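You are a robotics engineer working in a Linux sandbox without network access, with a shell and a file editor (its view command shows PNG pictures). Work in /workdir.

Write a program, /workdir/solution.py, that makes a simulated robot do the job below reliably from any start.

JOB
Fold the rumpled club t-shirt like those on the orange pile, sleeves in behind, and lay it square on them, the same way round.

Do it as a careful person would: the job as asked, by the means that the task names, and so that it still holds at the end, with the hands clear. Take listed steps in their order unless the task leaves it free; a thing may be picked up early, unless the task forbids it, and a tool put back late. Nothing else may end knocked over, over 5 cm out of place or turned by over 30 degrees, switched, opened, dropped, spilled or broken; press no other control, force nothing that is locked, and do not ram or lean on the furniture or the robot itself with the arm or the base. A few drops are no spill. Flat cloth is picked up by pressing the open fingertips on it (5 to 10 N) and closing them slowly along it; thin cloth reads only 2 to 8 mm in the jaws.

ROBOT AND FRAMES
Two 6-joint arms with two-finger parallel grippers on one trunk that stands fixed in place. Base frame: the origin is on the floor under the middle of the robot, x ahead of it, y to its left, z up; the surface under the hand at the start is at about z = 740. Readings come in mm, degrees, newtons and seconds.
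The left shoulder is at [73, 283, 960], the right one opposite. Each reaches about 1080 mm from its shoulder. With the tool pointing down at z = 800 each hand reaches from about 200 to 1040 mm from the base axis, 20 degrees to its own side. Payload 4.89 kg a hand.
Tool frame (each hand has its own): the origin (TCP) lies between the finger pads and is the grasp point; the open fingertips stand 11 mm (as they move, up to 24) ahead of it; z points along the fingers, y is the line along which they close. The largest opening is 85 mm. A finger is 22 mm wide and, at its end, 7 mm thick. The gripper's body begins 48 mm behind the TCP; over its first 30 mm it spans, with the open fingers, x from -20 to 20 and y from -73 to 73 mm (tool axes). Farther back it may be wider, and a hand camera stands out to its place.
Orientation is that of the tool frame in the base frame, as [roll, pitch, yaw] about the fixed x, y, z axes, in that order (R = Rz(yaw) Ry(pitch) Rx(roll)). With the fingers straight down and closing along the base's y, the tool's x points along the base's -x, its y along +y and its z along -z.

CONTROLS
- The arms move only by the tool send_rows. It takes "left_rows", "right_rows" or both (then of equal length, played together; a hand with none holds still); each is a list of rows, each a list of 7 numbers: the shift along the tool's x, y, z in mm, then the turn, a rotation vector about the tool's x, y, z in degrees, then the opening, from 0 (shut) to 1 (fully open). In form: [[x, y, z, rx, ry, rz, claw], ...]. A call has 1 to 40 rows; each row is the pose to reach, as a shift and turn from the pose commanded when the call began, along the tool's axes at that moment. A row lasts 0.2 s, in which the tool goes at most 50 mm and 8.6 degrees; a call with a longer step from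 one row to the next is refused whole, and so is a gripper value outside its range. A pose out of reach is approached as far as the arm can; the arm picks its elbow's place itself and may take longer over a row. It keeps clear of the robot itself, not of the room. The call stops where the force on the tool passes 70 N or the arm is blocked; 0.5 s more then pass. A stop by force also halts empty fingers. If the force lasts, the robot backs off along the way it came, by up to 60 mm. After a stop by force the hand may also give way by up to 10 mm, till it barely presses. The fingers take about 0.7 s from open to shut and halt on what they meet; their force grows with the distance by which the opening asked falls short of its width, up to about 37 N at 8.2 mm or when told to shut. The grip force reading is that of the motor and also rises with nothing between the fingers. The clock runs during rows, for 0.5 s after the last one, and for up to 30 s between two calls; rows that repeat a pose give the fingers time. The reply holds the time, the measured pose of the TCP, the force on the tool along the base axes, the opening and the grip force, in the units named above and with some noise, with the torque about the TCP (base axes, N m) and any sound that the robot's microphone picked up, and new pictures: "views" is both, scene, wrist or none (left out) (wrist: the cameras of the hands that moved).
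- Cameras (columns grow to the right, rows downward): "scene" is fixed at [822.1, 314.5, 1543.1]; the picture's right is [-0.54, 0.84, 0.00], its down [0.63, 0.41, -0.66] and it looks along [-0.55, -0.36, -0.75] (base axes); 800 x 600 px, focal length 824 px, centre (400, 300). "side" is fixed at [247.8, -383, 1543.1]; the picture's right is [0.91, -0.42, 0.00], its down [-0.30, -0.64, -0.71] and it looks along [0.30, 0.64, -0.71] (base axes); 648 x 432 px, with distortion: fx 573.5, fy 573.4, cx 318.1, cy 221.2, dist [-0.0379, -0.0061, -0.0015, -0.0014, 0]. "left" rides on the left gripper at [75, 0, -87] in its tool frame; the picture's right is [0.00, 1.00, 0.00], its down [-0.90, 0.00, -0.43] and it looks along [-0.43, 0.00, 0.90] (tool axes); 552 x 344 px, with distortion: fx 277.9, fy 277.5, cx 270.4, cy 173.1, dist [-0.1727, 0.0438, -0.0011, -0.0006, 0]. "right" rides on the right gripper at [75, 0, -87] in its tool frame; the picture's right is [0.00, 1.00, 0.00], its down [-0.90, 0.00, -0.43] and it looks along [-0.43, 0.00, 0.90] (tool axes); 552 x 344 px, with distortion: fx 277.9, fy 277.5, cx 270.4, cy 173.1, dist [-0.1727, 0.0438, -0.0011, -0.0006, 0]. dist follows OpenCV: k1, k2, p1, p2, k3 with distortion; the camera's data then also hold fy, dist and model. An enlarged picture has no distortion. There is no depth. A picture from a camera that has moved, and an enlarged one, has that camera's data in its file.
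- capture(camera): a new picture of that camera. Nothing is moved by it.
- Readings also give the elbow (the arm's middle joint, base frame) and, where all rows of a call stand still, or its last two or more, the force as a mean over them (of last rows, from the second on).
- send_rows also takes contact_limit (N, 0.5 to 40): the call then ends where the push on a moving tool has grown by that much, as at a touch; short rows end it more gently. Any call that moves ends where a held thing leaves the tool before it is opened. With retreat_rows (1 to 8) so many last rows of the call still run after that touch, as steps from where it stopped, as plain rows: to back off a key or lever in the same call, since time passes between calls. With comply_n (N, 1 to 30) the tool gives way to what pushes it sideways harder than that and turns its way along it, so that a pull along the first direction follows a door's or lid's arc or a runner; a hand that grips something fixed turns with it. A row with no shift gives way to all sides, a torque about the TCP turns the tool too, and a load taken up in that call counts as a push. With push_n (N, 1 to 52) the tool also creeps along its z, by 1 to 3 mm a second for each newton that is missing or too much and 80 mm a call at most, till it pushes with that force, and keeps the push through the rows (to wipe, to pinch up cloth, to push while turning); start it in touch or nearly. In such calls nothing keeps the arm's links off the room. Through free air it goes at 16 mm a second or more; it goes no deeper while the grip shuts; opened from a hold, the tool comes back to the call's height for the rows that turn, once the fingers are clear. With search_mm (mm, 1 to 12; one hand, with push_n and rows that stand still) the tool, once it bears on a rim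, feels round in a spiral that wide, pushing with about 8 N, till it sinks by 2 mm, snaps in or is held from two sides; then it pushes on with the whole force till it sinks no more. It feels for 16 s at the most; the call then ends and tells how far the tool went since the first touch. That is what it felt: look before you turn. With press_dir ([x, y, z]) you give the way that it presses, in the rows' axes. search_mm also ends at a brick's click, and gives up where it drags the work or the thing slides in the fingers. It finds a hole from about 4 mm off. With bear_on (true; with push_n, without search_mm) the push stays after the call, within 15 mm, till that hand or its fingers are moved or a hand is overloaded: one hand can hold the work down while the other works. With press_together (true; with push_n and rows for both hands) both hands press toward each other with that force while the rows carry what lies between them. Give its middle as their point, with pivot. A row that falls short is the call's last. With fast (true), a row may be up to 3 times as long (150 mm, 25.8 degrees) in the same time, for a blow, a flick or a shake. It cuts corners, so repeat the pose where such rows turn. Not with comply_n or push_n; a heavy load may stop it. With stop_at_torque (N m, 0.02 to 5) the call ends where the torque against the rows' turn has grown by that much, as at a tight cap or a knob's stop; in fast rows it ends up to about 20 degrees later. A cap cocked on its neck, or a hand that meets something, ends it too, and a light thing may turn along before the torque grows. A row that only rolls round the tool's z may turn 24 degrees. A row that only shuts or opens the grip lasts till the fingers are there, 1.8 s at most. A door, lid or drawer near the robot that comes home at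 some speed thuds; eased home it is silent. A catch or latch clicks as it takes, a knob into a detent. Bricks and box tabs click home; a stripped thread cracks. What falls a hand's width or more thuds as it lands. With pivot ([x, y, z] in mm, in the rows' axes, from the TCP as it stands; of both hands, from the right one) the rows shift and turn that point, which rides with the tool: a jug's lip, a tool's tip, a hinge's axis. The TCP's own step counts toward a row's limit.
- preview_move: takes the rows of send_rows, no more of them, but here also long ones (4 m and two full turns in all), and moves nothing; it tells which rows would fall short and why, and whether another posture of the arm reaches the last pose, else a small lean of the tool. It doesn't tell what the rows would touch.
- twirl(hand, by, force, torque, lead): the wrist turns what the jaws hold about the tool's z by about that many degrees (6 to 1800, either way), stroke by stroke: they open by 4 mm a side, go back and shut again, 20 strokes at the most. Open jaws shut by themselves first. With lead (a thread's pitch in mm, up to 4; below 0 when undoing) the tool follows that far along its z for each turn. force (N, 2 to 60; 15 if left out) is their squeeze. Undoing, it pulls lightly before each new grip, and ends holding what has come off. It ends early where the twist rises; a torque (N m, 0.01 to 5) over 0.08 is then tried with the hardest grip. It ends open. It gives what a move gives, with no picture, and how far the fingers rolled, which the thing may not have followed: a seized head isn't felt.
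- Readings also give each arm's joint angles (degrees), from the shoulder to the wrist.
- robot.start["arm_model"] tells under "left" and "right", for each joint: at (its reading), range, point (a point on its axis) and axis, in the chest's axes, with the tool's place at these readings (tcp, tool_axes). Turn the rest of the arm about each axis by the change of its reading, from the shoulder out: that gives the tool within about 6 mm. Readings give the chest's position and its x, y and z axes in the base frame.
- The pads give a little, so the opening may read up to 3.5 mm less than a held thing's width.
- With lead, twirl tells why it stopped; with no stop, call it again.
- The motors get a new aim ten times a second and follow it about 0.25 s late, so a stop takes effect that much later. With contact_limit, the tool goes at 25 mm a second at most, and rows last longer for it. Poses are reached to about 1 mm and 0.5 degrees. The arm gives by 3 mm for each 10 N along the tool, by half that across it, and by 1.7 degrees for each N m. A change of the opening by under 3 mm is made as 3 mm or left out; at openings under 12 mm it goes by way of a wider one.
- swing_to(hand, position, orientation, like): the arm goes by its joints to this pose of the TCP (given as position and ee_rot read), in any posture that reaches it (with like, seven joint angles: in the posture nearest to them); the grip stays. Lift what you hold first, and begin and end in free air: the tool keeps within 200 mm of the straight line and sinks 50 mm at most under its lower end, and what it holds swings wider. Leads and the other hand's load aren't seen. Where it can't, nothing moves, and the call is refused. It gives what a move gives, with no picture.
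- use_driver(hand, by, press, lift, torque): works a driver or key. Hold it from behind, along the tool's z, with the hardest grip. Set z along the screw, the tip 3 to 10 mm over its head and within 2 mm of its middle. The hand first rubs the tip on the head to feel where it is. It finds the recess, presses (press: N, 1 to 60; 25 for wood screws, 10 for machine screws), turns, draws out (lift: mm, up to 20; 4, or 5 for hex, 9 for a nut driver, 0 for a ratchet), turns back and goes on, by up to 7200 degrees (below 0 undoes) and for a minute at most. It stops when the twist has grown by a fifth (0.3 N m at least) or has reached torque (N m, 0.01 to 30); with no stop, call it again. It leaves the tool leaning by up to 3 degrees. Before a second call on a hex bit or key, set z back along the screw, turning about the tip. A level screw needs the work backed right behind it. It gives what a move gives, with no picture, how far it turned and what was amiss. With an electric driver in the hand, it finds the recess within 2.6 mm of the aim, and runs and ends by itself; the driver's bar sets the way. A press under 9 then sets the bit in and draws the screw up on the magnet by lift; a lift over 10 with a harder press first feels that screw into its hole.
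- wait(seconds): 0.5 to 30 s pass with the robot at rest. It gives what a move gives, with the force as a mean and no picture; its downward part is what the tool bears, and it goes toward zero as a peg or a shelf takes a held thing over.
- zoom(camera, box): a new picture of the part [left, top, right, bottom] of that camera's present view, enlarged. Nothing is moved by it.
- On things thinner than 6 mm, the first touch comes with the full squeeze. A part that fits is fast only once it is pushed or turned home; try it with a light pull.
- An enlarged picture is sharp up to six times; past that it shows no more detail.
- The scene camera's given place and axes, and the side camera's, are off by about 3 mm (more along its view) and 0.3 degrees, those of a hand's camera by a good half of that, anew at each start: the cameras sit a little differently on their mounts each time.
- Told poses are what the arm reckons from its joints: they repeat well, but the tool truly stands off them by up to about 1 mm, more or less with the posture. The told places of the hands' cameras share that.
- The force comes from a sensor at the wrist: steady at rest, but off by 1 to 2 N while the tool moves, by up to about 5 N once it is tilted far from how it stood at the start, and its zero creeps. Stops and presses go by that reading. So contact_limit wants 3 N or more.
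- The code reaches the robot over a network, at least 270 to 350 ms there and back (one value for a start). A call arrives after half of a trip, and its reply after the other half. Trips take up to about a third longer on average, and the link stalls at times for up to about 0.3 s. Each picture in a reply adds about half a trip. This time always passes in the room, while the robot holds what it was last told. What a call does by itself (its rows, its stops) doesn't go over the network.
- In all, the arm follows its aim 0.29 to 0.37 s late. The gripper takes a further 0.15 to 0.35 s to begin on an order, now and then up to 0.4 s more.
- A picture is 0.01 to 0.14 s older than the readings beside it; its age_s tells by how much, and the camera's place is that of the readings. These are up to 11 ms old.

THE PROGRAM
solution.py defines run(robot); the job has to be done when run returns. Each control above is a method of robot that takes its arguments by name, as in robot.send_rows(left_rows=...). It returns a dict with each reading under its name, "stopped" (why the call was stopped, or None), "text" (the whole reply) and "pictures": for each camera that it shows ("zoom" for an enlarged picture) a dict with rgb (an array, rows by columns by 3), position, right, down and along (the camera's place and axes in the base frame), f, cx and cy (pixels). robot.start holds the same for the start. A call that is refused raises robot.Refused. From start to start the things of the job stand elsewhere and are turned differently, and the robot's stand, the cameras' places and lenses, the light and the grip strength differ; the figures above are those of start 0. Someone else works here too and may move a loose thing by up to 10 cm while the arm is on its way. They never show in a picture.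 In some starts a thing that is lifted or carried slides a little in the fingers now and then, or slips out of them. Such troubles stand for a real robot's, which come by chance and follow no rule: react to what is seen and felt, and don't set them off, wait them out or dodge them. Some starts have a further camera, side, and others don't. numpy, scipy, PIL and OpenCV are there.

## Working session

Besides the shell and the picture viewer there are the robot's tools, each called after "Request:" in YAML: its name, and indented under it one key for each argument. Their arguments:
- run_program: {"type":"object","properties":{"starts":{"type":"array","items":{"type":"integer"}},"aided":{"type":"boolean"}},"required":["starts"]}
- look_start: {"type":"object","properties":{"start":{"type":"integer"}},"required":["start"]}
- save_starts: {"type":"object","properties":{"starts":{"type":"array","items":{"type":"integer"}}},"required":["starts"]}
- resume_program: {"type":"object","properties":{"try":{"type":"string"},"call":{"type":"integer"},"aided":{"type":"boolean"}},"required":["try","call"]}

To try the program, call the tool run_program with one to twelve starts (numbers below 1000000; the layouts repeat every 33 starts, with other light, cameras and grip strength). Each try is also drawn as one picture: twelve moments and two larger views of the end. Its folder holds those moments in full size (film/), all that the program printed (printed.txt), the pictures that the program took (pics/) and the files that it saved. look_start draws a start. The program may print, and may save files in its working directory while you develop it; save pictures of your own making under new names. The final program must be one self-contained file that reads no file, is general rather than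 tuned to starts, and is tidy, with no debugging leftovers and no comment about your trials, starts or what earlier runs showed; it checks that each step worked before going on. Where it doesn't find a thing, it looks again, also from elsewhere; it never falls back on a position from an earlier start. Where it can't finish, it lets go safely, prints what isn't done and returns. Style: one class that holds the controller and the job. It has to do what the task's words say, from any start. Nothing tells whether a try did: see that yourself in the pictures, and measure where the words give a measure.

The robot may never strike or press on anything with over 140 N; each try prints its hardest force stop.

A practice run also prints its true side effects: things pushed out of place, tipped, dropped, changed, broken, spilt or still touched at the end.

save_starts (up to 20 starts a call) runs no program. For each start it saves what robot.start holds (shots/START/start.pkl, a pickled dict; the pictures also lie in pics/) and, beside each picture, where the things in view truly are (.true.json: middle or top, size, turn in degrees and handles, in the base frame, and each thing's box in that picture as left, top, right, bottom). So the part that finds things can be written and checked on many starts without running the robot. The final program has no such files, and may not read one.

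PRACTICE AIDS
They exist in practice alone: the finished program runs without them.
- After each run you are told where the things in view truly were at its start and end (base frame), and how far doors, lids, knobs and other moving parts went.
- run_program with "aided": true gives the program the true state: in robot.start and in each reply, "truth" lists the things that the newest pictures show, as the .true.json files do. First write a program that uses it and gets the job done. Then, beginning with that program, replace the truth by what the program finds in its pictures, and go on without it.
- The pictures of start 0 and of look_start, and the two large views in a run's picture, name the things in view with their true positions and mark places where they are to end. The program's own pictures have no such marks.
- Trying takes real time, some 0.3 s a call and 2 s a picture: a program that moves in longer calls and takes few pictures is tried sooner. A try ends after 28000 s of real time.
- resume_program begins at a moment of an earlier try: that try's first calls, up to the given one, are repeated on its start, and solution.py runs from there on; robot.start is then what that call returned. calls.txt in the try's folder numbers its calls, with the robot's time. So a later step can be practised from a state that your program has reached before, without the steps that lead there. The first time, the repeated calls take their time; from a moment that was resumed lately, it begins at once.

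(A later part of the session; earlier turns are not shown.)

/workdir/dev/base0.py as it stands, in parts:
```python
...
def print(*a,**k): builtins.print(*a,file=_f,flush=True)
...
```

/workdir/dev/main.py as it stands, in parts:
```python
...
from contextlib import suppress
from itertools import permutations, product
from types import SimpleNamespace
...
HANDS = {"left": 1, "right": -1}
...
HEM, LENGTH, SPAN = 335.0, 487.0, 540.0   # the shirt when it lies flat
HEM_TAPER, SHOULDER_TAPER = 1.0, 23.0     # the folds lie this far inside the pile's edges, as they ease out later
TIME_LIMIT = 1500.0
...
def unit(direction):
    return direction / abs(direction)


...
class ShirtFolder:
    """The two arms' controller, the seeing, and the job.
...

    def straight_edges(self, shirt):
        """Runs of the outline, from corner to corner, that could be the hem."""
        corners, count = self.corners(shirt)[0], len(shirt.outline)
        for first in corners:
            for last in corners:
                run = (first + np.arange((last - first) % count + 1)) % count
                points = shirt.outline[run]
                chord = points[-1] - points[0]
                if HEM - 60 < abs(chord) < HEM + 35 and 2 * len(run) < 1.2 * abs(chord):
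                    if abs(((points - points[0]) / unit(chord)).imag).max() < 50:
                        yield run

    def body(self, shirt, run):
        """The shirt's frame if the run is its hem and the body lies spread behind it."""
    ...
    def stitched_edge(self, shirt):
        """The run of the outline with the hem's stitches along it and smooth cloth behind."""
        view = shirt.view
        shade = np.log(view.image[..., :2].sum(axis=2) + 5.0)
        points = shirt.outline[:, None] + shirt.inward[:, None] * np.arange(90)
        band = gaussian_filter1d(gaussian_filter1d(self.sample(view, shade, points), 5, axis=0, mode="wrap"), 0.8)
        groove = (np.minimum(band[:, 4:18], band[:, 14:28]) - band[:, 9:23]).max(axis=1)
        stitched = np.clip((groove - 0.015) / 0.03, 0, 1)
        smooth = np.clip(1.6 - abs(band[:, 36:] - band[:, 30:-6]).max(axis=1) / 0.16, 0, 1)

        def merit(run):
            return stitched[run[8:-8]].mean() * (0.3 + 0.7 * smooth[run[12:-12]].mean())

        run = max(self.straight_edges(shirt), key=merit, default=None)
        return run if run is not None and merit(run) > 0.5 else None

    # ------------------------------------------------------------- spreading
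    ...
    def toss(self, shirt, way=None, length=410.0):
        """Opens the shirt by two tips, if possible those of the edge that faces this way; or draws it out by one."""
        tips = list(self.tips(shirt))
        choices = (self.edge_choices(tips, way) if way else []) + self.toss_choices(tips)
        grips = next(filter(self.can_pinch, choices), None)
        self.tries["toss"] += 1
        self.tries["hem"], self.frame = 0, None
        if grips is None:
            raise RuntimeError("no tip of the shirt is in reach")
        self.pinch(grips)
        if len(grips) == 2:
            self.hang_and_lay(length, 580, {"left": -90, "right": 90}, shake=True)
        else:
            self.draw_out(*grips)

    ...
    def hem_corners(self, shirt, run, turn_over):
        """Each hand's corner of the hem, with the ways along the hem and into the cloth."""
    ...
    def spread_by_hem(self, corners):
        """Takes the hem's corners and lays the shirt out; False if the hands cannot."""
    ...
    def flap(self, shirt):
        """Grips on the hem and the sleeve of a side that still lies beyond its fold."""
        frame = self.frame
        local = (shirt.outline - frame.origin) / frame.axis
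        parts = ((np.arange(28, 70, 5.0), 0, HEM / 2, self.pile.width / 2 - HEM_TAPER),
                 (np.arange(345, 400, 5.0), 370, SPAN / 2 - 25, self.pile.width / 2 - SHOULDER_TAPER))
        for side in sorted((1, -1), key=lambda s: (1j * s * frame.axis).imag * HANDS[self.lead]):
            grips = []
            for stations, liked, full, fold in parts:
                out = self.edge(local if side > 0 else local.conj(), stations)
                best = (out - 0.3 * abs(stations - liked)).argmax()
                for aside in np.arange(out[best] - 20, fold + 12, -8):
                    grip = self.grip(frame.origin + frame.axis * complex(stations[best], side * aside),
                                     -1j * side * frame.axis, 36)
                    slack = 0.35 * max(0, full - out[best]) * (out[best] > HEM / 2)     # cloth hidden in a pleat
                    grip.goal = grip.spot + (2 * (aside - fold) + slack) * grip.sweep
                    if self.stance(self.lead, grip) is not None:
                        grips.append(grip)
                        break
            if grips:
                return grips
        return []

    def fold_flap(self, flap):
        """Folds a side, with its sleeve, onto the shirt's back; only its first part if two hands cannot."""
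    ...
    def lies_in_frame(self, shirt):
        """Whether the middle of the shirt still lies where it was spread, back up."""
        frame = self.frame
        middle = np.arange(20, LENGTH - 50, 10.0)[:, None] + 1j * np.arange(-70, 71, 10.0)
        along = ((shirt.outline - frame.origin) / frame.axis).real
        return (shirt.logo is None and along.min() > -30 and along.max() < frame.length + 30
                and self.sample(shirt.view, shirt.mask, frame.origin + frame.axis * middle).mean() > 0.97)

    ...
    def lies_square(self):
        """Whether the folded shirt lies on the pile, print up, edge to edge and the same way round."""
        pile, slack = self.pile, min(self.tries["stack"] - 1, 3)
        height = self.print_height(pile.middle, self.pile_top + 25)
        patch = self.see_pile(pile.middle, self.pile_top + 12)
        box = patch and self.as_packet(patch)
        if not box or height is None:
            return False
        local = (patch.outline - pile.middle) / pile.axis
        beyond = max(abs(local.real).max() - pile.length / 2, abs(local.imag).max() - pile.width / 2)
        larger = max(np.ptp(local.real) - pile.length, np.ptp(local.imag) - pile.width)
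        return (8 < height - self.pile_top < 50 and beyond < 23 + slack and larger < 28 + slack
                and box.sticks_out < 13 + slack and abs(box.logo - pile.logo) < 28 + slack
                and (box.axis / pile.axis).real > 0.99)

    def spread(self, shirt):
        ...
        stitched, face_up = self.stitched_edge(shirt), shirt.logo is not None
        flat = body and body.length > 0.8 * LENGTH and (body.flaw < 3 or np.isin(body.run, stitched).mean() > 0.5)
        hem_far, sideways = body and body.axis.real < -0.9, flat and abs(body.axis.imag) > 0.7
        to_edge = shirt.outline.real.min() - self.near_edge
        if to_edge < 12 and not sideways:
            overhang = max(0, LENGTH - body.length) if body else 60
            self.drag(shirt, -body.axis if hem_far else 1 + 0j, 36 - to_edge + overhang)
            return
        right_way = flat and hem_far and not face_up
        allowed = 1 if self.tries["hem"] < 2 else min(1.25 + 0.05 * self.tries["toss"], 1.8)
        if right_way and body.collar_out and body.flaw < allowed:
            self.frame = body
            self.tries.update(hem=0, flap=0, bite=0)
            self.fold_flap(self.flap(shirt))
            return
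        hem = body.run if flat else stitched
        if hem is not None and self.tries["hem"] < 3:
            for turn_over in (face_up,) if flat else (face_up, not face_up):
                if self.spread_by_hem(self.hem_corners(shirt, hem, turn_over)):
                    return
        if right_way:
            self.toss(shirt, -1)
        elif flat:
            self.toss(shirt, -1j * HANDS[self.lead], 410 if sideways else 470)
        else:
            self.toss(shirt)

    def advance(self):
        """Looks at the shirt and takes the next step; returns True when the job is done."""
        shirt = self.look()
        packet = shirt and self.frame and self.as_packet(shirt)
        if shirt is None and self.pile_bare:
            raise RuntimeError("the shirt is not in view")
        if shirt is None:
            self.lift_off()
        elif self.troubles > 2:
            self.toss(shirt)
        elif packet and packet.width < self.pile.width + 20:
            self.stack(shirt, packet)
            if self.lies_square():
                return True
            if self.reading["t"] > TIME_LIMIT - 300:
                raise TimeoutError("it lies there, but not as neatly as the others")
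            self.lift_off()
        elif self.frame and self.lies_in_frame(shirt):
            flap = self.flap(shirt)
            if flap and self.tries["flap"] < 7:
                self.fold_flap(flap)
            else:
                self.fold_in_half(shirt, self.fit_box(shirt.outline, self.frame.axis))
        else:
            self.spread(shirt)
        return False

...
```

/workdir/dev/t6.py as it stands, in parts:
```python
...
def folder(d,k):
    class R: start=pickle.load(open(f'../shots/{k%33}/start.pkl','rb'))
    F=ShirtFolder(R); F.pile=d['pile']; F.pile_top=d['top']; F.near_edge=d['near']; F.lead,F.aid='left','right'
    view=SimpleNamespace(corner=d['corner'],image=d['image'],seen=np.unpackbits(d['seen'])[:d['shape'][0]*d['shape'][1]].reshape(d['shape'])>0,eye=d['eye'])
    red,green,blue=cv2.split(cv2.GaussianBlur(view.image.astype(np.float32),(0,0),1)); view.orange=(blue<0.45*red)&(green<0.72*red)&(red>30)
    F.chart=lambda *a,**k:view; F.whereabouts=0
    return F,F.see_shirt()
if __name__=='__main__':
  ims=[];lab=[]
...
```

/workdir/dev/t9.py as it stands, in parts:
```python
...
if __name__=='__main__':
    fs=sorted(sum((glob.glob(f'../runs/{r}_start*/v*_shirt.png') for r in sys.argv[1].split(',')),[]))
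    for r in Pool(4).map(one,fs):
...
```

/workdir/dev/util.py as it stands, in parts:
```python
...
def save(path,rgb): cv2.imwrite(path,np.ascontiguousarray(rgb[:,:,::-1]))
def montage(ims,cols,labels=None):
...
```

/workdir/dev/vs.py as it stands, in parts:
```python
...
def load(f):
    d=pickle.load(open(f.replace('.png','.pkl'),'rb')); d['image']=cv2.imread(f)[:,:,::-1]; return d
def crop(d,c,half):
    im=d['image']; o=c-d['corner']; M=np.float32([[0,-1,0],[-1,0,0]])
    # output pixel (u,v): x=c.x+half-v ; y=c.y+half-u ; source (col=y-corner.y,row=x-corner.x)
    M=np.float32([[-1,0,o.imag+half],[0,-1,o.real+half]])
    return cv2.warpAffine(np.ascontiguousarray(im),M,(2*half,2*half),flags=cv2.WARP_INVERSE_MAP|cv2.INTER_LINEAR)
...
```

```bash
cd /workdir/dev; grep -l "passed its limit\|force on the tool passed" ../runs/*/log.txt ../runs/*/printed.txt 2>/dev/null | tr '\n' ' '; echo; grep -c "push_n" ../runs/01[458]_*/log.txt | awk -F: '{split($1,a,"/"); split(a[3],b,"_"); s[b[1]]+=$2} END{for(k in s) print k, s[k]}'; sed -n 108,114p ../runs/018_start69/calls.txt | cut -c1-600; echo; grep -h "push_n" ../runs/018_start{69,77,109,117}/log.txt | cut -c1-190 | head -50
```

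```text
../runs/009_start15/log.txt ../runs/018_start109/log.txt ../runs/018_start69/log.txt ../runs/018_start77/log.txt ../runs/004_start0/printed.txt ../runs/009_start15/printed.txt ../runs/018_start109/printed.txt ../runs/018_start69/printed.txt ../runs/018_start77/printed.txt 
014 122
015 141
018 146
108 124.9 s preview_move
109 126.3 s send_rows
110 129.5 s send_rows
111 132.8 s send_rows
112 134.6 s send_rows
113 134.9 s preview_move
114 136.6 s send_rows

[47 45]   play 10 {'push_n': 6}  | l [402, -17, 742, -22, -8, 3] w4.8 g30 F[0, 4, 6] | r [595, -127, 742, 116, 3, -7] w6.7 g17 F[-3, -1, 5]
[79 88]   play 8 {'push_n': 6}  | l [449, 244, 742, -112, -3, 1] w2.7 g5 F[-2, 2, 5] | r [338, -4, 742, 72, -3, 1] w4.0 g7 F[-2, 0, 5]
[111 133]   play 10 {'push_n': 6} stopped in row 10 (right hand): the force on the tool passed | r [442, -184, 742, 79, -1, -8] w6.1 g4 F[0, 0, 1] | l [398, 278, 743, -70, -3, 8] w4.4 g10 F[
[136 161]   play 8 {'push_n': 6}  | l [764, -88, 742, 3, 0, -2] w3.1 g6 F[-1, -2, 6] | r [437, -182, 743, 3, 0, -3] w2.7 g8 F[-1, -2, 4]
[160 196]   play 8 {'push_n': 6}  | l [747, 222, 742, 4, 0, 3] w2.7 g6 F[1, 2, 6] | r [401, 284, 743, 4, -1, 3] w3.6 g6 F[0, 2, 5]
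[183 228]   play 10 {'push_n': 6}  | l [357, 116, 744, -86, -3, 0] w3.6 g29 F[-2, 0, 7] | r [361, -37, 744, 94, -3, 0] w4.4 g10 F[-2, -1, 6]
[206 261]   play 11 {'push_n': 6}  | l [584, 121, 749, -85, -3, 0] w7.1 g14 F[-2, -1, 5] | r [596, -26, 748, 95, -3, -1] w7.1 g12 F[-3, 0, 7]
[47 42]   play 10 {'push_n': 6}  | l [506, 41, 742, -51, -5, 6] w6.3 g8 F[3, 2, 6] | r [633, -140, 742, 92, 0, -8] w6.3 g24 F[-4, -1, 5]
[82 89]   play 8 {'push_n': 6}  | l [455, 247, 742, -106, -3, 1] w3.3 g12 F[-3, 0, 7] | r [333, -3, 742, 72, -3, 1] w3.6 g12 F[-2, 1, 5]
[114 129]   play 10 {'push_n': 6} stopped in row 8 (right hand): the force on the tool passed  | r [466, -157, 741, 102, 2, -8] w4.5 g19 F[0, -1, 1] | l [791, -88, 743, -43, 3, -3] w3.3 g13 
[139 158]   play 8 {'push_n': 6}  | l [774, -79, 742, 4, 0, -3] w2.7 g8 F[1, -3, 5] | r [462, -155, 743, 4, 0, -3] w2.4 g9 F[0, -4, 5]
[163 192]   play 8 {'push_n': 6}  | l [755, 210, 742, 4, 0, 3] w3.3 g6 F[0, 2, 5] | r [412, 281, 742, 4, 0, 3] w2.7 g11 F[0, 2, 7]
[186 224]   play 10 {'push_n': 6}  | l [363, 113, 744, -87, -3, 0] w3.3 g44 F[-2, -1, 6] | r [388, -40, 743, 93, -3, -1] w3.3 g45 F[-2, -1, 8]
[207 255]   play 10 {'push_n': 6}  | l [595, 121, 748, -86, -3, 0] w6.9 g18 F[-2, -1, 7] | r [606, -31, 748, 94, -3, 0] w8.4 g21 F[-3, 0, 7]
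[47 47]   play 10 {'push_n': 6}  | l [540, 337, 742, -18, -8, 2] w4.4 g22 F[2, 3, 6] | r [718, 273, 745, 19, -12, -4] w8.8 g22 F[2, -3, 8]
[78 92]   play 10 {'push_n': 6}  | l [744, 294, 741, 51, 5, 6] w4.4 g23 F[4, -2, 6] | r [433, 109, 742, 34, -7, -5] w3.6 g13 F[-2, 2, 6]
[114 142]   play 10 {'push_n': 6} stopped in row 10 (left hand): the force on the tool passed  | l [471, 110, 742, 42, -6, -5] w4.0 g23 F[-1, 2, 4] | r [782, -4, 742, 111, 3, -7] w3.6 g23 F[
[140 173]   play 8 {'push_n': 6}  | l [555, 401, 742, -119, -3, 1] w2.0 g23 F[-1, 1, 5] | r [477, 116, 743, 90, -3, 0] w4.0 g22 F[-2, 0, 5]
[170 214]   play 10 {'push_n': 6}  | r [547, 57, 742, -82, 1, -8] w4.4 g7 F[-4, -1, 5] | l [841, 59, 742, 117, 4, -7] w4.4 g22 F[-4, -1, 6]
[205 269]   play 10 {'push_n': 6}  | l [391, 246, 741, -2, -8, 0] w4.0 g6 F[1, 5, 6] | r [613, -19, 743, 78, -2, -8] w5.6 g14 F[-3, 0, 7]
[241 317]   play 9 {'push_n': 6}  | l [726, 189, 743, -90, 3, 0] w3.6 g6 F[2, 1, 6]
[265 348]   play 10 {'push_n': 6}  | l [814, 378, 741, 56, 4, 7] w4.0 g7 F[3, -2, 6] | r [809, 31, 742, -55, 5, -7] w4.4 g23 F[-2, -2, 6]
[300 394]   play 8 {'push_n': 6}  | r [502, 21, 743, -1, 0, -3] w3.6 g23 F[0, -3, 6] | l [757, 41, 742, -4, -1, -3] w2.9 g4 F[0, -1, 5]
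[331 440]   play 8 {'push_n': 6}  | r [845, 95, 747, 88, 2, -26] w3.6 g23 F[2, 0, 6] | l [864, 387, 742, -88, 3, 0] w3.6 g3 F[3, 0, 5]
[362 481]   play 8 {'push_n': 6}  | r [803, 52, 743, 83, 3, 0] w3.6 g23 F[3, -1, 7] | l [807, 370, 742, -92, 3, 0] w3.2 g4 F[2, 0, 5]
[394 528]   play 10 {'push_n': 6}  | r [536, 61, 742, 108, 2, -7] w4.4 g23 F[-3, -1, 6] | l [416, 325, 743, -53, -5, 6] w4.0 g23 F[3, 0, 5]
[431 577]   play 8 {'push_n': 6}  | l [443, 320, 742, -86, -4, 0] w3.2 g5 F[-2, -1, 7] | r [471, 15, 742, 96, -3, -1] w3.6 g6 F[-2, 0, 4]
[465 619]   play 8 {'push_n': 6}  | l [803, 49, 742, -2, 0, -3] w3.2 g4 F[-1, -3, 6] | r [473, -9, 742, -2, 0, -3] w2.9 g5 F[0, -3, 5]
[494 660]   play 8 {'push_n': 6}  | l [815, 358, 742, -3, 0, 3] w2.9 g6 F[0, 2, 6]
[517 690]   play 8 {'push_n': 6}  | l [496, 438, 742, -2, 0, 3] w2.9 g4 F[0, 1, 5]
[540 722]   play 10 {'push_n': 6}  | l [399, 292, 744, -91, -3, 0] w4.0 g23 F[-3, 0, 6] | r [413, 139, 744, 89, -3, 0] w4.0 g7 F[-2, 1, 5]
[565 758]   play 10 {'push_n': 6}  | l [645, 290, 747, -93, -3, 0] w7.5 g15 F[-4, -1, 8] | r [637, 135, 748, 87, -3, 0] w7.5 g20 F[-4, 1, 7]
[51 52]   play 10 {'push_n': 6}  | l [569, 418, 742, -33, -7, 4] w4.4 g41 F[1, 1, 5] | r [725, 309, 746, 183, -30, -1] w8.0 g29 F[2, -2, 8]
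[82 93]   play 10 {'push_n': 6}  | l [507, 504, 742, -51, -5, 6] w3.6 g41 F[2, 2, 5] | r [680, 233, 742, 62, -4, -7] w4.0 g41 F[-3, 2, 6]
[119 144]   play 8 {'push_n': 6}  | l [557, 599, 742, -98, -3, 0] w3.2 g11 F[-2, 1, 6] | r [633, 311, 743, 117, 0, -7] w2.4 g13 F[-3, -1, 7]
[149 187]   play 10 {'push_n': 6}  | l [547, 567, 743, -82, -1, 8] w5.2 g41 F[3, 0, 5] | r [424, 308, 742, 20, -8, -3] w3.6 g8 F[-1, 2, 6]
[181 229]   play 10 {'push_n': 6}  | l [517, 590, 742, -75, -2, 8] w4.0 g40 F[3, 0, 8] | r [508, 225, 742, 60, -4, -7] w4.4 g15 F[-3, 2, 6]
[218 274]   play 8 {'push_n': 6}  | l [473, 620, 742, -84, -3, 0] w2.8 g15 F[-2, 0, 6] | r [484, 332, 742, 99, -3, 0] w3.2 g11 F[-2, 0, 6]
[253 316]   play 8 {'push_n': 6}  | l [877, 243, 742, 2, -1, -3] w2.4 g10 F[0, -2, 5]
[278 346]   play 8 {'push_n': 6}  | l [562, 186, 742, 2, 0, -3] w3.2 g8 F[0, -2, 5]
[301 375]   play 8 {'push_n': 6}  | l [864, 553, 742, 2, 0, 3] w2.8 g10 F[-1, 2, 6]
[324 406]   play 8 {'push_n': 6}  | l [545, 602, 742, 2, 0, 3] w2.8 g11 F[0, 3, 6]
[347 437]   play 10 {'push_n': 6}  | l [453, 445, 744, -86, -3, 0] w4.8 g12 F[-3, 0, 7] | r [499, 295, 743, 94, -3, 0] w4.0 g11 F[-2, 0, 6]
[372 473]   play 11 {'push_n': 6}  | l [480, 458, 748, -85, -3, 0] w6.8 g25 F[-3, 0, 7] | r [495, 291, 749, 95, -3, 0] w7.2 g19 F[-3, 1, 6]
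```

```bash
cd /workdir/dev; python3 vs.py 018 68,76,84,117,109,69,77,66,74 end 5 380 200 -1; cp ../pics/a.png ../pics/b.png; python3 vs.py 018 68,76,81,84,101,109,114,117 shirt 8 240 340 0,1,2,3 ; python3 - <<'EOF'
import cv2,numpy as np
a=cv2.imread('/workdir/pics/a.png'); print(a.shape)
EOF
```

```text
(960, 1920, 3)
```

View /workdir/pics/a.png

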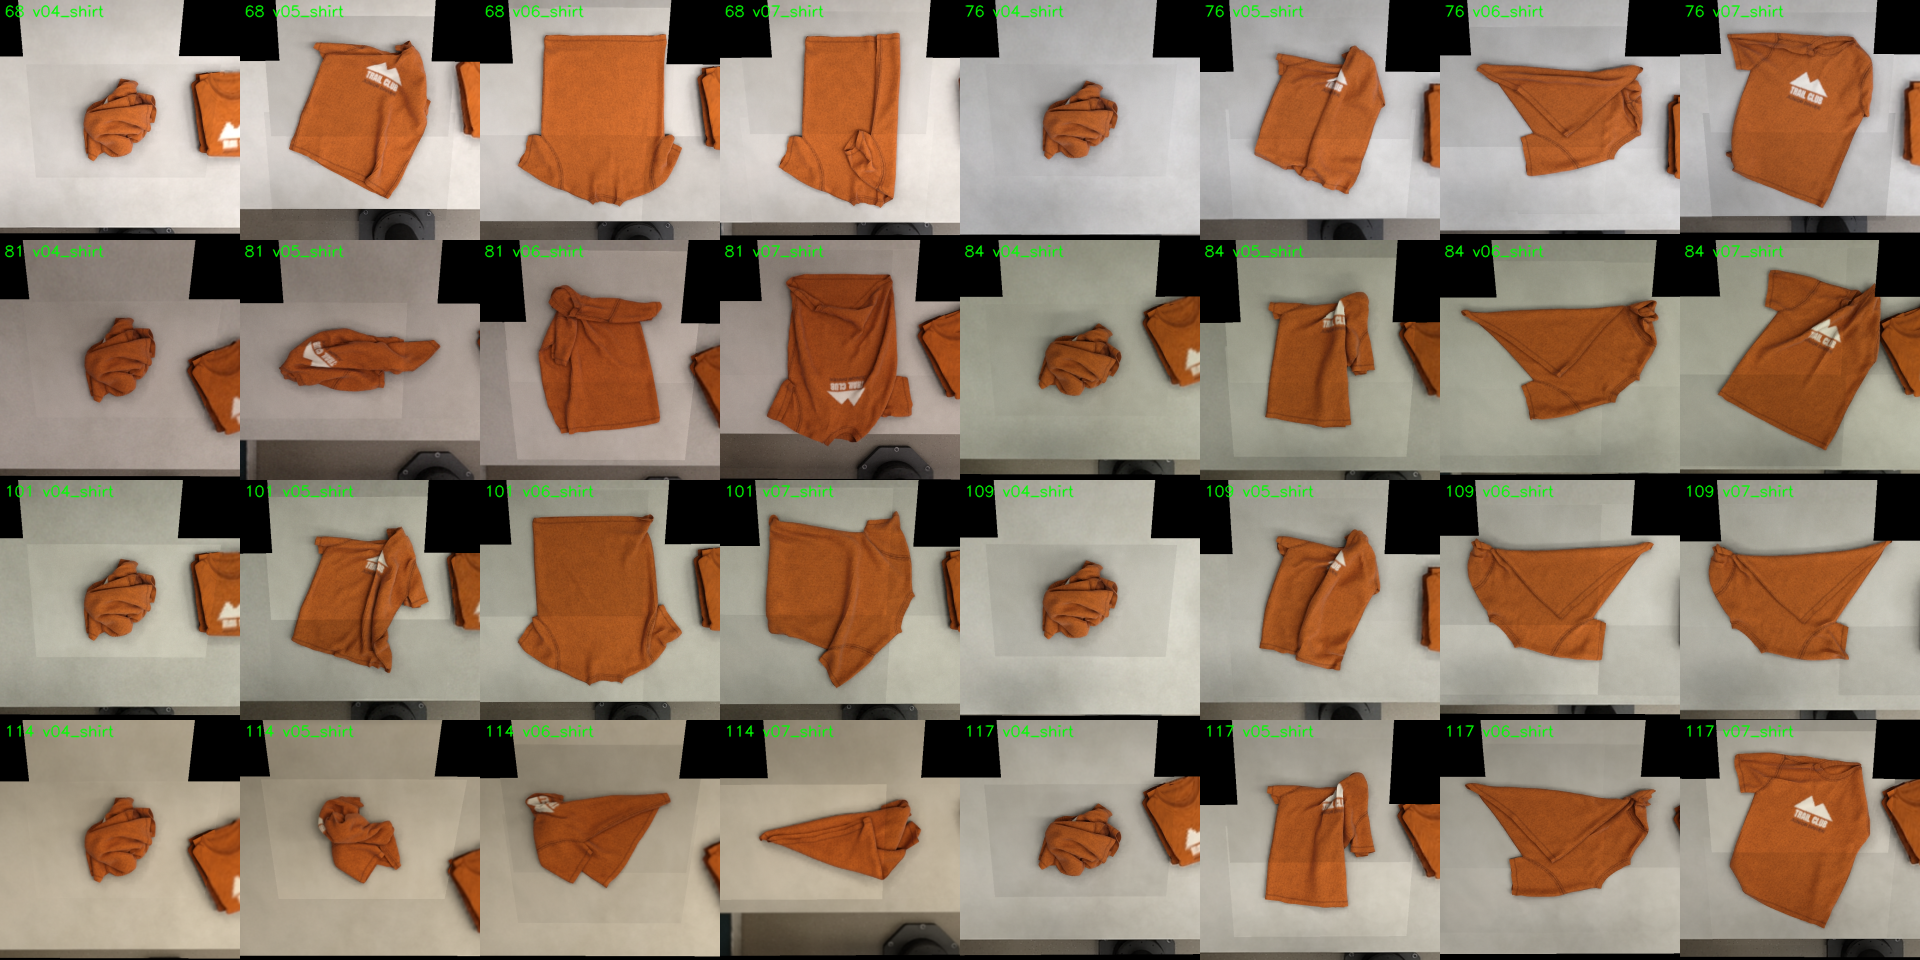

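View /workdir/pics/b.png

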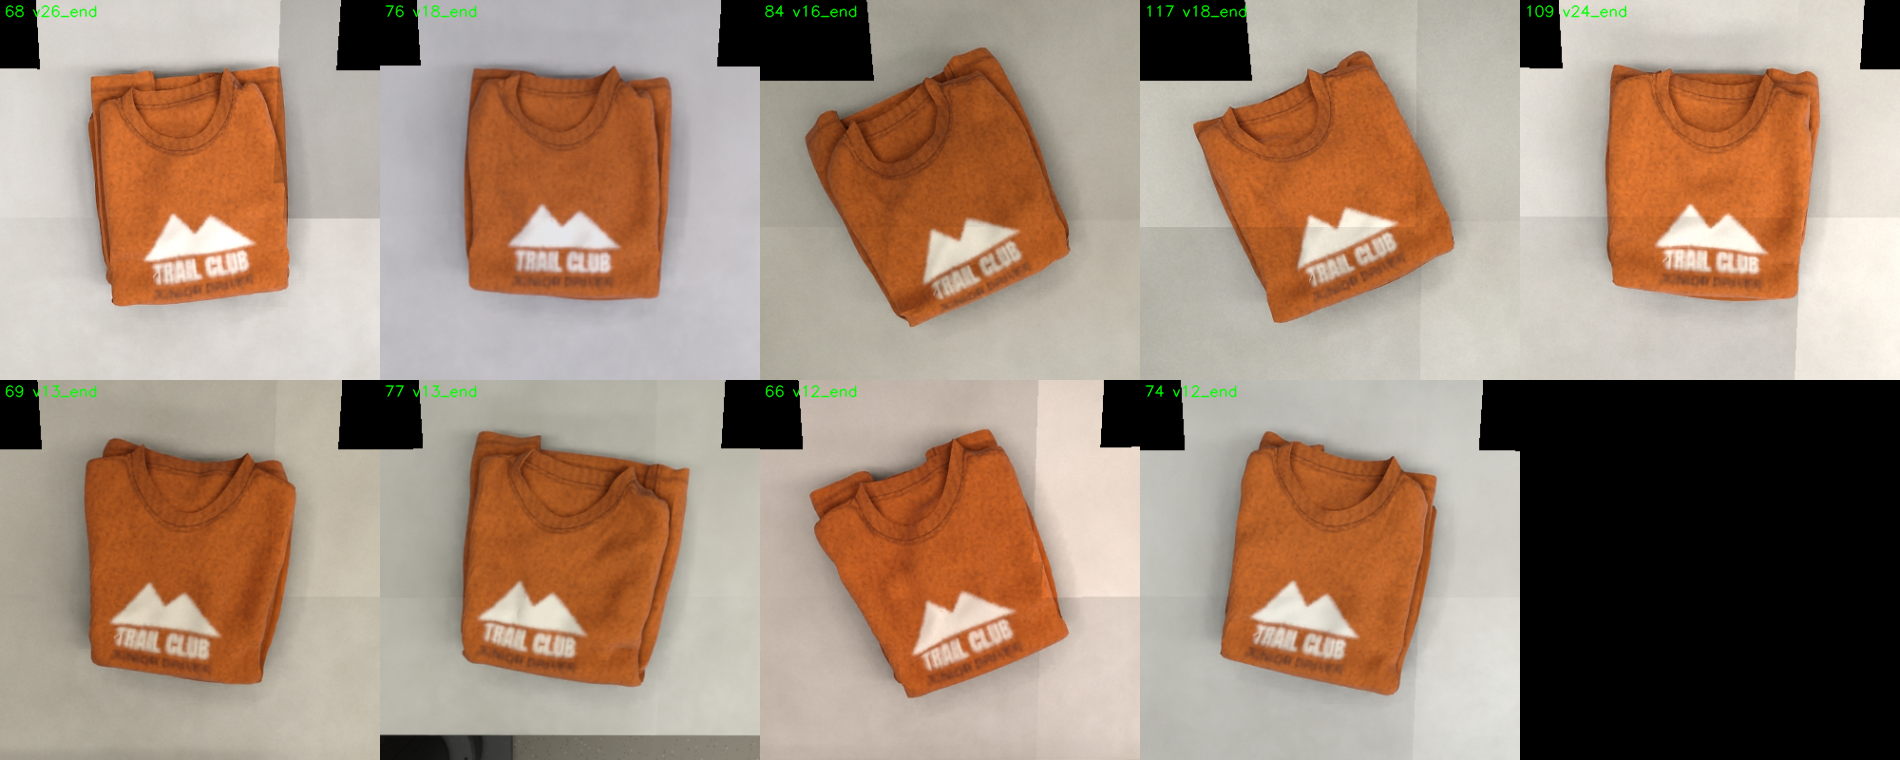

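```bash
cd /workdir/dev; grep -h -B2 "force on the tool passed" ../runs/009_start15/log.txt | cut -c1-260 | head; grep -h "passed its limit" ../runs/004_start0/printed.txt | cut -c1-400 | head -3; ls ../runs/018_start69 ../runs/018_start69/film | head -40; echo; grep -A14 "LOOK 18" ../runs/018_start101/log.txt | sed -E 's/row ([0-9]+, ){3,}/row .. /; s/\[\{.*//' | cut -c1-260; grep -B9 -A1 "TROUBLE" ../runs/018_start81/log.txt | sed -E 's/\[\{.*//' | cut -c1-230
```

```text
[117 188] EVENT fold_flap
[118 197]   play 11   | r [592, 61, 899, 1, 0, -3] w36.1 g0 F[0, -1, 0] | l [933, 150, 899, 1, -7, -2] w36.4 g0 F[1, 0, 0]
[119 199]   play 6  stopped in row 6 (right hand): the force on the tool passed its limit at 70 N (the readings are from after the stop); the commanded pose is now the measured one | r [592, 62, 781, 1, 0, -3] w36.1 g0 F[0, 0, 1] | l [933, 149, 784, 1, -4, -3]
[119 199] EVENT TROUBLE stopped in row 6 (right hand): the force on the tool passed its limit at 70 N (the readings are from after the stop); the commanded pose is now the measured one
--
[154 245] EVENT fold_flap
[155 251]   play 11   | r [573, 50, 899, 1, 0, -3] w35.6 g0 F[0, 0, 0] | l [933, 154, 899, 1, -7, -2] w36.1 g0 F[1, 0, 0]
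[156 253]   play 6  stopped in row 6 (right hand): the force on the tool passed its limit at 70 N (the readings are from after the stop); the commanded pose is now the measured one | r [573, 50, 780, 1, 0, -3] w35.6 g0 F[-1, 0, 2] | l [933, 153, 780, 1, -3, -3
[156 253] EVENT TROUBLE stopped in row 6 (right hand): the force on the tool passed its limit at 70 N (the readings are from after the stop); the commanded pose is now the measured one
[close] t=40.7  row 8 (left hand): the force on the tool passed its limit at 70  l:[448,432,766] F[0,0,3] w2.9 g37 r:[475,130,767] F[-1,0,3] w4.7 g9
../runs/018_start69:
calls.txt
film
film.png
log.txt
pics
printed.txt
solution.py
v01_pile.pkl
v01_pile.png
v02_pile.pkl
v02_pile.png
v03_pile.pkl
v03_pile.png
v04_shirt.pkl
v04_shirt.png
v05_shirt.pkl
v05_shirt.png
v06_shirt.pkl
v06_shirt.png
v07_shirt.pkl
v07_shirt.png
v08_shirt.pkl
v08_shirt.png
v09_shirt.pkl
v09_shirt.png
v10_shirt.pkl
v10_shirt.png
v11_end.pkl
v11_end.png
v12_end.pkl
v12_end.png
v13_end.pkl
v13_end.png

../runs/018_start69/film:
00_0s.png
01_16s.png
02_36s.png
03_62s.png

[458 559] LOOK 18 (83138, True, None) 
[458 559]   body None packet None edge 49
[458 559] EVENT toss
[459 559]    preview left hand would fall short: row 12, 13 (row 12: the arm would meet the other arm; short by 30.0 mm and 2.0 degrees; another posture of the arm reaches the last pose) right hand would fall short: row 12, 13 (row 12: the arm would meet the o
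[460 559]    preview left hand would fall short: row 11, 12 (row 11: the arm would meet the other arm; short by 13.0 mm and 1.0 degrees; another posture of the arm reaches the last pose) right hand would fall short: row 11, 12 (row 11: the arm would meet the o
[463 567]   play 13  stopped in row 11 (left hand): the arm was blocked (arm near | l [797, 205, 1003, -23, 8, -3] w57.2 g0 F[0, 0, -1] | r [525, 135, 958, -21, 0, 3] w57.2 g0 F[0, -1, 0]
[463 567] EVENT TROUBLE stopped in row 11 (left hand): the arm was blocked (arm near the other arm); the commanded pose is now the measured one
[464 569]   play 4   | l [797, 206, 1006, -23, 8, -3] w45.1 g0 F[0, -1, -1] | r [526, 133, 960, -21, 0, 3] w45.1 g0 F[0, 0, -1]
[466 570]   play 3   | l [797, 205, 1046, -23, 0, 0] w45.1 g0 F[0, -1, -1] | r [526, 133, 1001, -21, 0, 0] w45.1 g0 F[0, -1, 0]
[468 574]   play 13   | l [440, 420, 1050, 0, 0, 0] w85.3 g0 F[0, -1, -1] | r [439, -420, 1048, 0, 0, 0] w85.3 g0 F[0, 0, 0]
[470 578]   play 9   | l [646, 260, 1264, 0, 11, 0] w85.3 g0 F[0, 0, -1] | r [712, -155, 1131, 0, 14, 0] w85.3 g0 F[-1, -1, -1]
[475 578] pile True (683-154.4j) 5.0 229 203 5085 772.5 [([682.0, -155.0, 771.0], -85.0), ([694.0, -147.0, 750.0], -87.0)]
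[479 578] LOOK 19 (83181, True, None) 
[479 578]   body None packet None edge 49
[479 578] EVENT toss
[44 36] LOOK 4 (31490, True, None) 
[44 36]   body None packet None edge 194
[44 36] EVENT toss
[47 47]   play 18   | l [872, 291, 867, 138, 6, -6] w51.1 g0 F[0, -1, -1] | r [697, 288, 867, 51, -9, -10] w51.1 g0 F[0, -1, 0]
[49 49]   play 2   | l [874, 291, 793, 138, 6, -5] w51.1 g0 F[1, 0, 0] | r [697, 288, 794, 51, -7, -9] w51.7 g0 F[-1, 0, 0]
[50 52]   play 3 {'contact_limit': 14}  | l [873, 291, 738, 139, 6, -5] w51.1 g0 F[0, -1, 3] | r [698, 289, 742, 51, -8, -9] w52.0 g2 F[-1, -1, 8]
[51 55]   play 10 {'push_n': 6}  | l [890, 308, 742, 139, 6, -5] w6.8 g16 F[-2, -4, 5] | r [716, 273, 745, 51, -7, -9] w7.9 g16 F[-2, 2, 7]
[54 63]   play 33   | l [455, 414, 1277, -89, 0, 1] w4.9 g34 F[4, -15, 0] | r [456, 247, 1277, 90, -9, -15] w7.2 g13 F[-3, 14, -1]
[56 65]   play 5 {'contact_limit': 3.5} stopped in row 1 (right hand): the held thing left the tool; | l [455, 442, 1277, -90, 0, 0] w4.9 g34 F[0, 0, -2] | r [457, 218, 1278, 90, -8, -13] w0.0 g28 F[-1, 0, 0]
[56 65] EVENT TROUBLE stopped in row 1 (right hand): the held thing left the tool; the commanded pose is now the measured one
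[57 67]   play 2   | r [457, 218, 1278, 90, -8, -13] w40.0 g0 F[-1, 0, 0]
```

```bash
cd /workdir/dev; python3 vs.py 018 81,114 shirt 8 240 340 3,4,5,6,7,8,9,10,11,12,13,14,15,16,17,18; cp ../pics/a.png ../pics/b.png; python3 vs.py 018 101,109 shirt 8 240 340 2,3,4,5,6,7,8,9,10,11,12,13,14,15,16,17
```

```text
(no output)
```

View /workdir/pics/b.png

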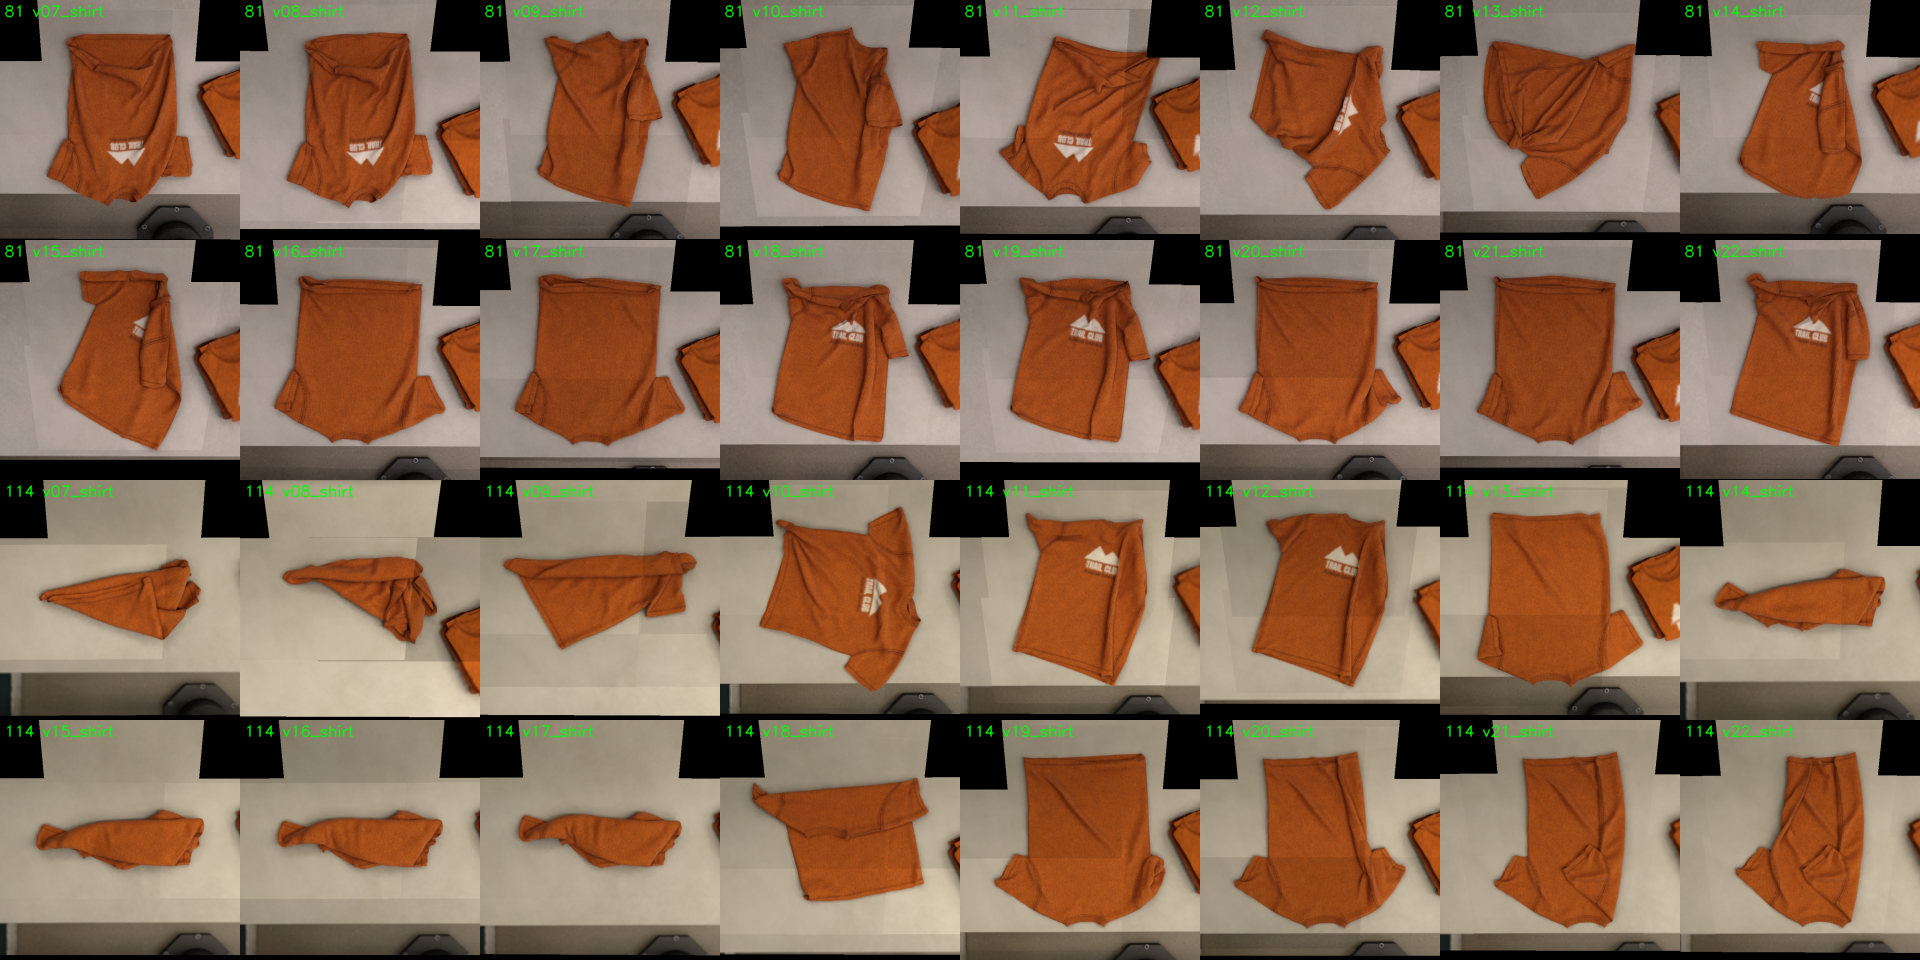

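View /workdir/pics/a.png

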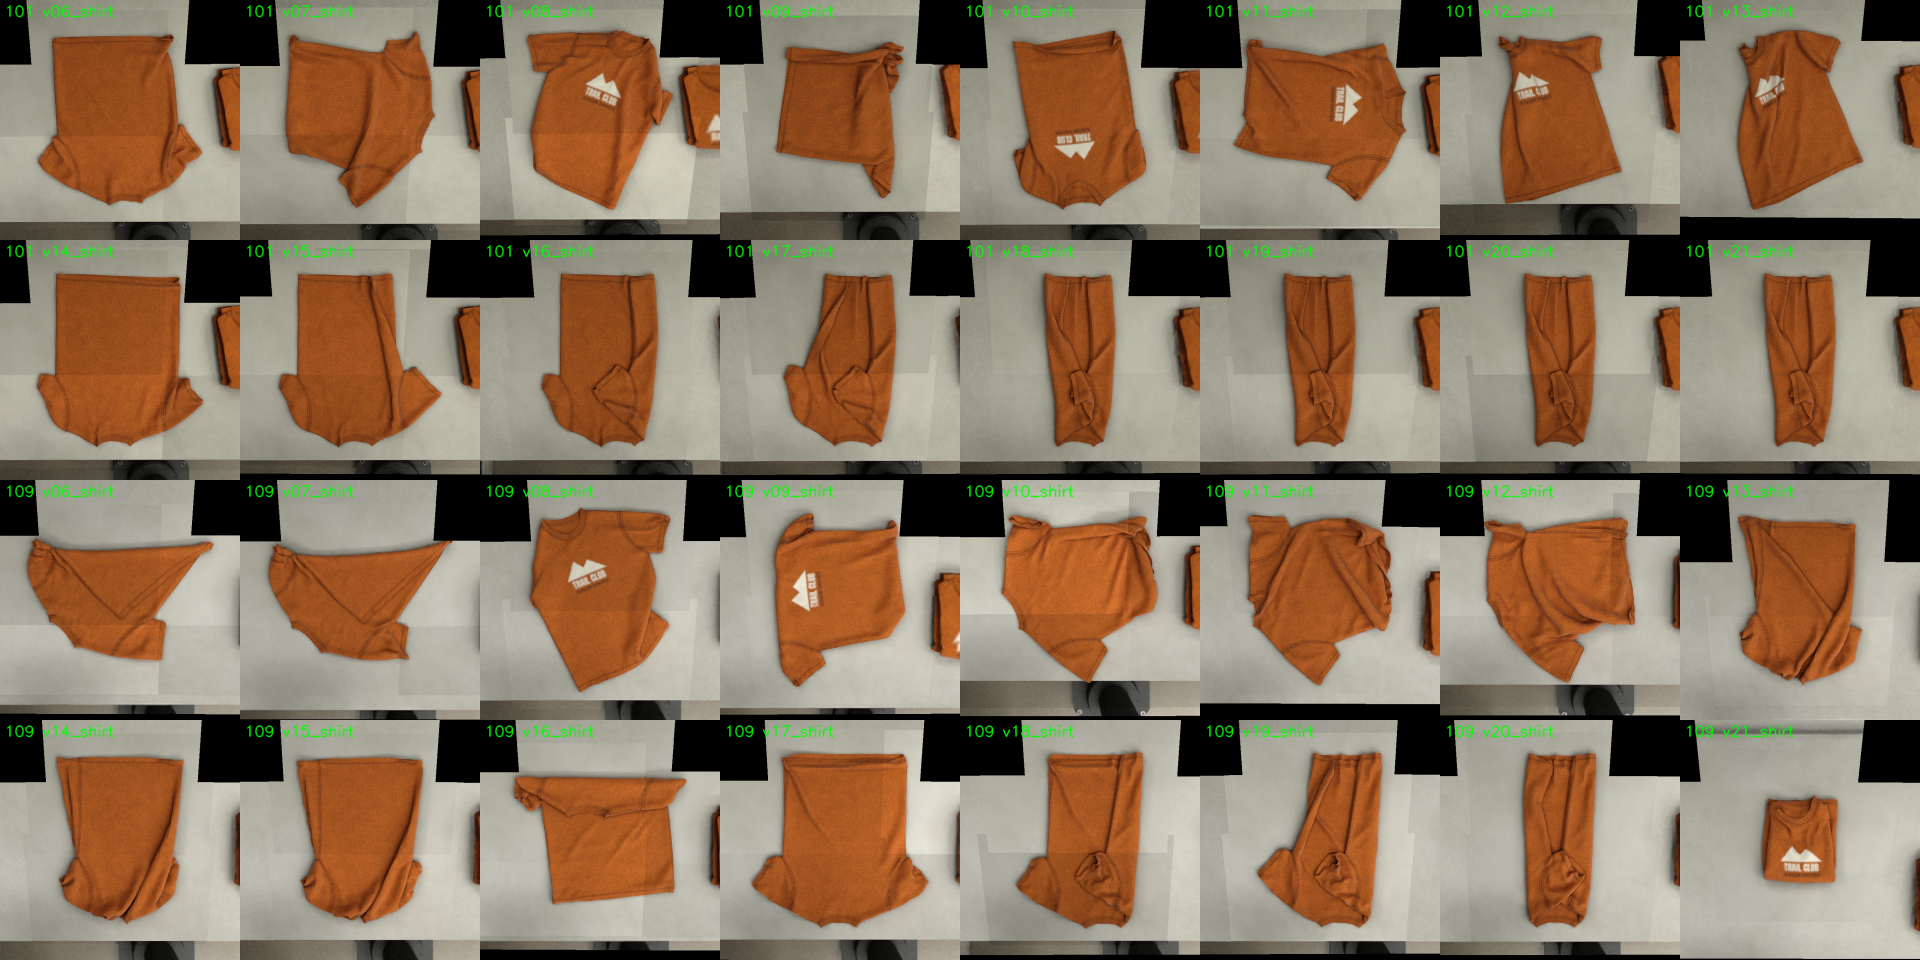

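```bash
cd /workdir/dev; cp main.py main_v5.py; python3 - <<'EOF'
s=open('main.py').read()
def rep(a,b,cnt=1):
    global s
    assert s.count(a)==cnt,(a,s.count(a))
    s=s.replace(a,b)
rep('''    def straight_edges(self, shirt):
        """Runs of the outline, from corner to corner, that could be the hem."""''','''    def straight_edges(self, shirt, shortest=HEM - 60):
        """Runs of the outline, from corner to corner and well away from the print, that could be the hem."""''')
rep('''                if HEM - 60 < abs(chord) < HEM + 35 and 2 * len(run) < 1.2 * abs(chord):
                    if abs(((points - points[0]) / unit(chord)).imag).max() < 50:
                        yield run
''','''                if shortest < abs(chord) < HEM + 35 and 2 * len(run) < 1.2 * abs(chord):
                    to_print = LENGTH if shirt.logo is None else ((shirt.logo - points[0]) / unit(chord)).imag
                    if abs(((points - points[0]) / unit(chord)).imag).max() < 50 and to_print > 205:
                        yield run
''')
rep('''        run = max(self.straight_edges(shirt), key=merit, default=None)
        return run if run is not None and merit(run) > 0.5 else None
''','''        for shortest in (HEM - 60, HEM - 130):
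            run = max(self.straight_edges(shirt, shortest), key=merit, default=None)
            if run is not None and merit(run) > 0.5:
                return run
        return None
''')
a=s.index('        right_way = flat and hem_far and not face_up'); b=s.index('    def advance(self):')
s=s[:a]+'''        right_way = flat and hem_far and not face_up
        flaw = body.flaw if right_way and body.collar_out else np.inf
        hem = body.run if flat else stitched
        if flaw > 1 and hem is not None and self.tries["hem"] < (2 if right_way else 3):
            for turn_over in (face_up,) if flat else (face_up, not face_up):
                if self.spread_by_hem(self.hem_corners(shirt, hem, turn_over)):
                    return
        if flaw < min(1.25 + 0.06 * self.tries["toss"], 1.8):
            self.frame = body
            self.tries.update(hem=0, flap=0, bite=0)
            self.fold_flap(self.flap(shirt))
        elif right_way:
            self.toss(shirt, -1)
        elif flat:
            self.toss(shirt, -1j * HANDS[self.lead], 410 if sideways else 470)
        else:
            self.toss(shirt)

'''+s[b:]
rep('1j * np.arange(-70, 71, 10.0)','1j * np.arange(-50, 51, 10.0)')
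rep('grips = next(filter(self.can_pinch, choices), None)','grips = next(islice(filter(self.can_pinch, choices), min(self.troubles, 3), None), None)')
rep('from itertools import permutations, product','from itertools import islice, permutations, product')
rep('larger < 28 + slack','larger < 30 + slack')
rep('''        parts = ((np.arange(28, 70, 5.0), 0, HEM / 2, self.pile.width / 2 - HEM_TAPER),
                 (np.arange(345, 400, 5.0), 370, SPAN / 2 - 25, self.pile.width / 2 - SHOULDER_TAPER))
        for side in sorted((1, -1), key=lambda s: (1j * s * frame.axis).imag * HANDS[self.lead]):
            grips = []
''','''        sides = sorted((1, -1), key=lambda s: (1j * s * frame.axis).imag * HANDS[self.lead])
        for side, shoulder_taper in zip(sides, SHOULDER_TAPERS):
            parts = ((np.arange(28, 70, 5.0), 0, HEM / 2, self.pile.width / 2 - HEM_TAPER),
                     (np.arange(345, 400, 5.0), 370, SPAN / 2 - 25, self.pile.width / 2 - shoulder_taper))
            grips = []
''')
rep('HEM_TAPER, SHOULDER_TAPER = 1.0, 23.0     # the folds lie this far inside the pile\'s edges, as they ease out later','''HEM_TAPER = 2.0          # the folds lie this far inside the pile's edges, as they ease out later
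SHOULDER_TAPERS = (25.0, 20.0)            # the same at the shoulder, for the first fold and the second''')
rep('np.arange(out[best] - 20, fold + 12, -8)','np.arange(out[best] - 20, fold + 14, -8)')
open('main.py','w').write(s)
EOF
cat > t10.py <<'EOF'
from t6 import *
import main_v5
from multiprocessing import Pool
def one(f):
    k=int(f.split('start')[1].split('/')[0]); d=load(f)
    if 'near' not in d or d['pile'] is None or d['frame'] is not None: return
    F,sh=folder(d,k)
    if sh is None or sh.area<36000: return
    new=F.stitched_edge(sh)
    old=main_v5.ShirtFolder.stitched_edge(type('X',(),dict(sample=staticmethod(F.sample),straight_edges=lambda s,x:main_v5.ShirtFolder.straight_edges(F,x)))(),sh)
    if (new is None and old is None) or (new is not None and old is not None and np.array_equal(new,old)): return
    c=sh.middle; H=330; im=crop(d,c,H); px=lambda p:(int(H+c.imag-p.imag),int(H+c.real-p.real))
    for r,col in ((old,(0,0,255)),(new,(0,255,0))):
        if r is not None: cv2.line(im,px(sh.outline[r[0]]),px(sh.outline[r[-1]]),col,4)
    return cv2.resize(im,(240,240),interpolation=cv2.INTER_AREA), f[8:].replace('_start',' ').replace('_shirt.png','')
if __name__=='__main__':
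    fs=sorted(sum((glob.glob(f'../runs/{r}_start*/v*_shirt.png') for r in sys.argv[1].split(',')),[]))
    R=[r for r in Pool(2).map(one,fs) if r]; print(len(fs),len(R))
    save('../pics/a.png',montage([r[0] for r in R],8,[r[1] for r in R]))
EOF
timeout 570 python3 t10.py 014,015,018
```

```text
419 28
```

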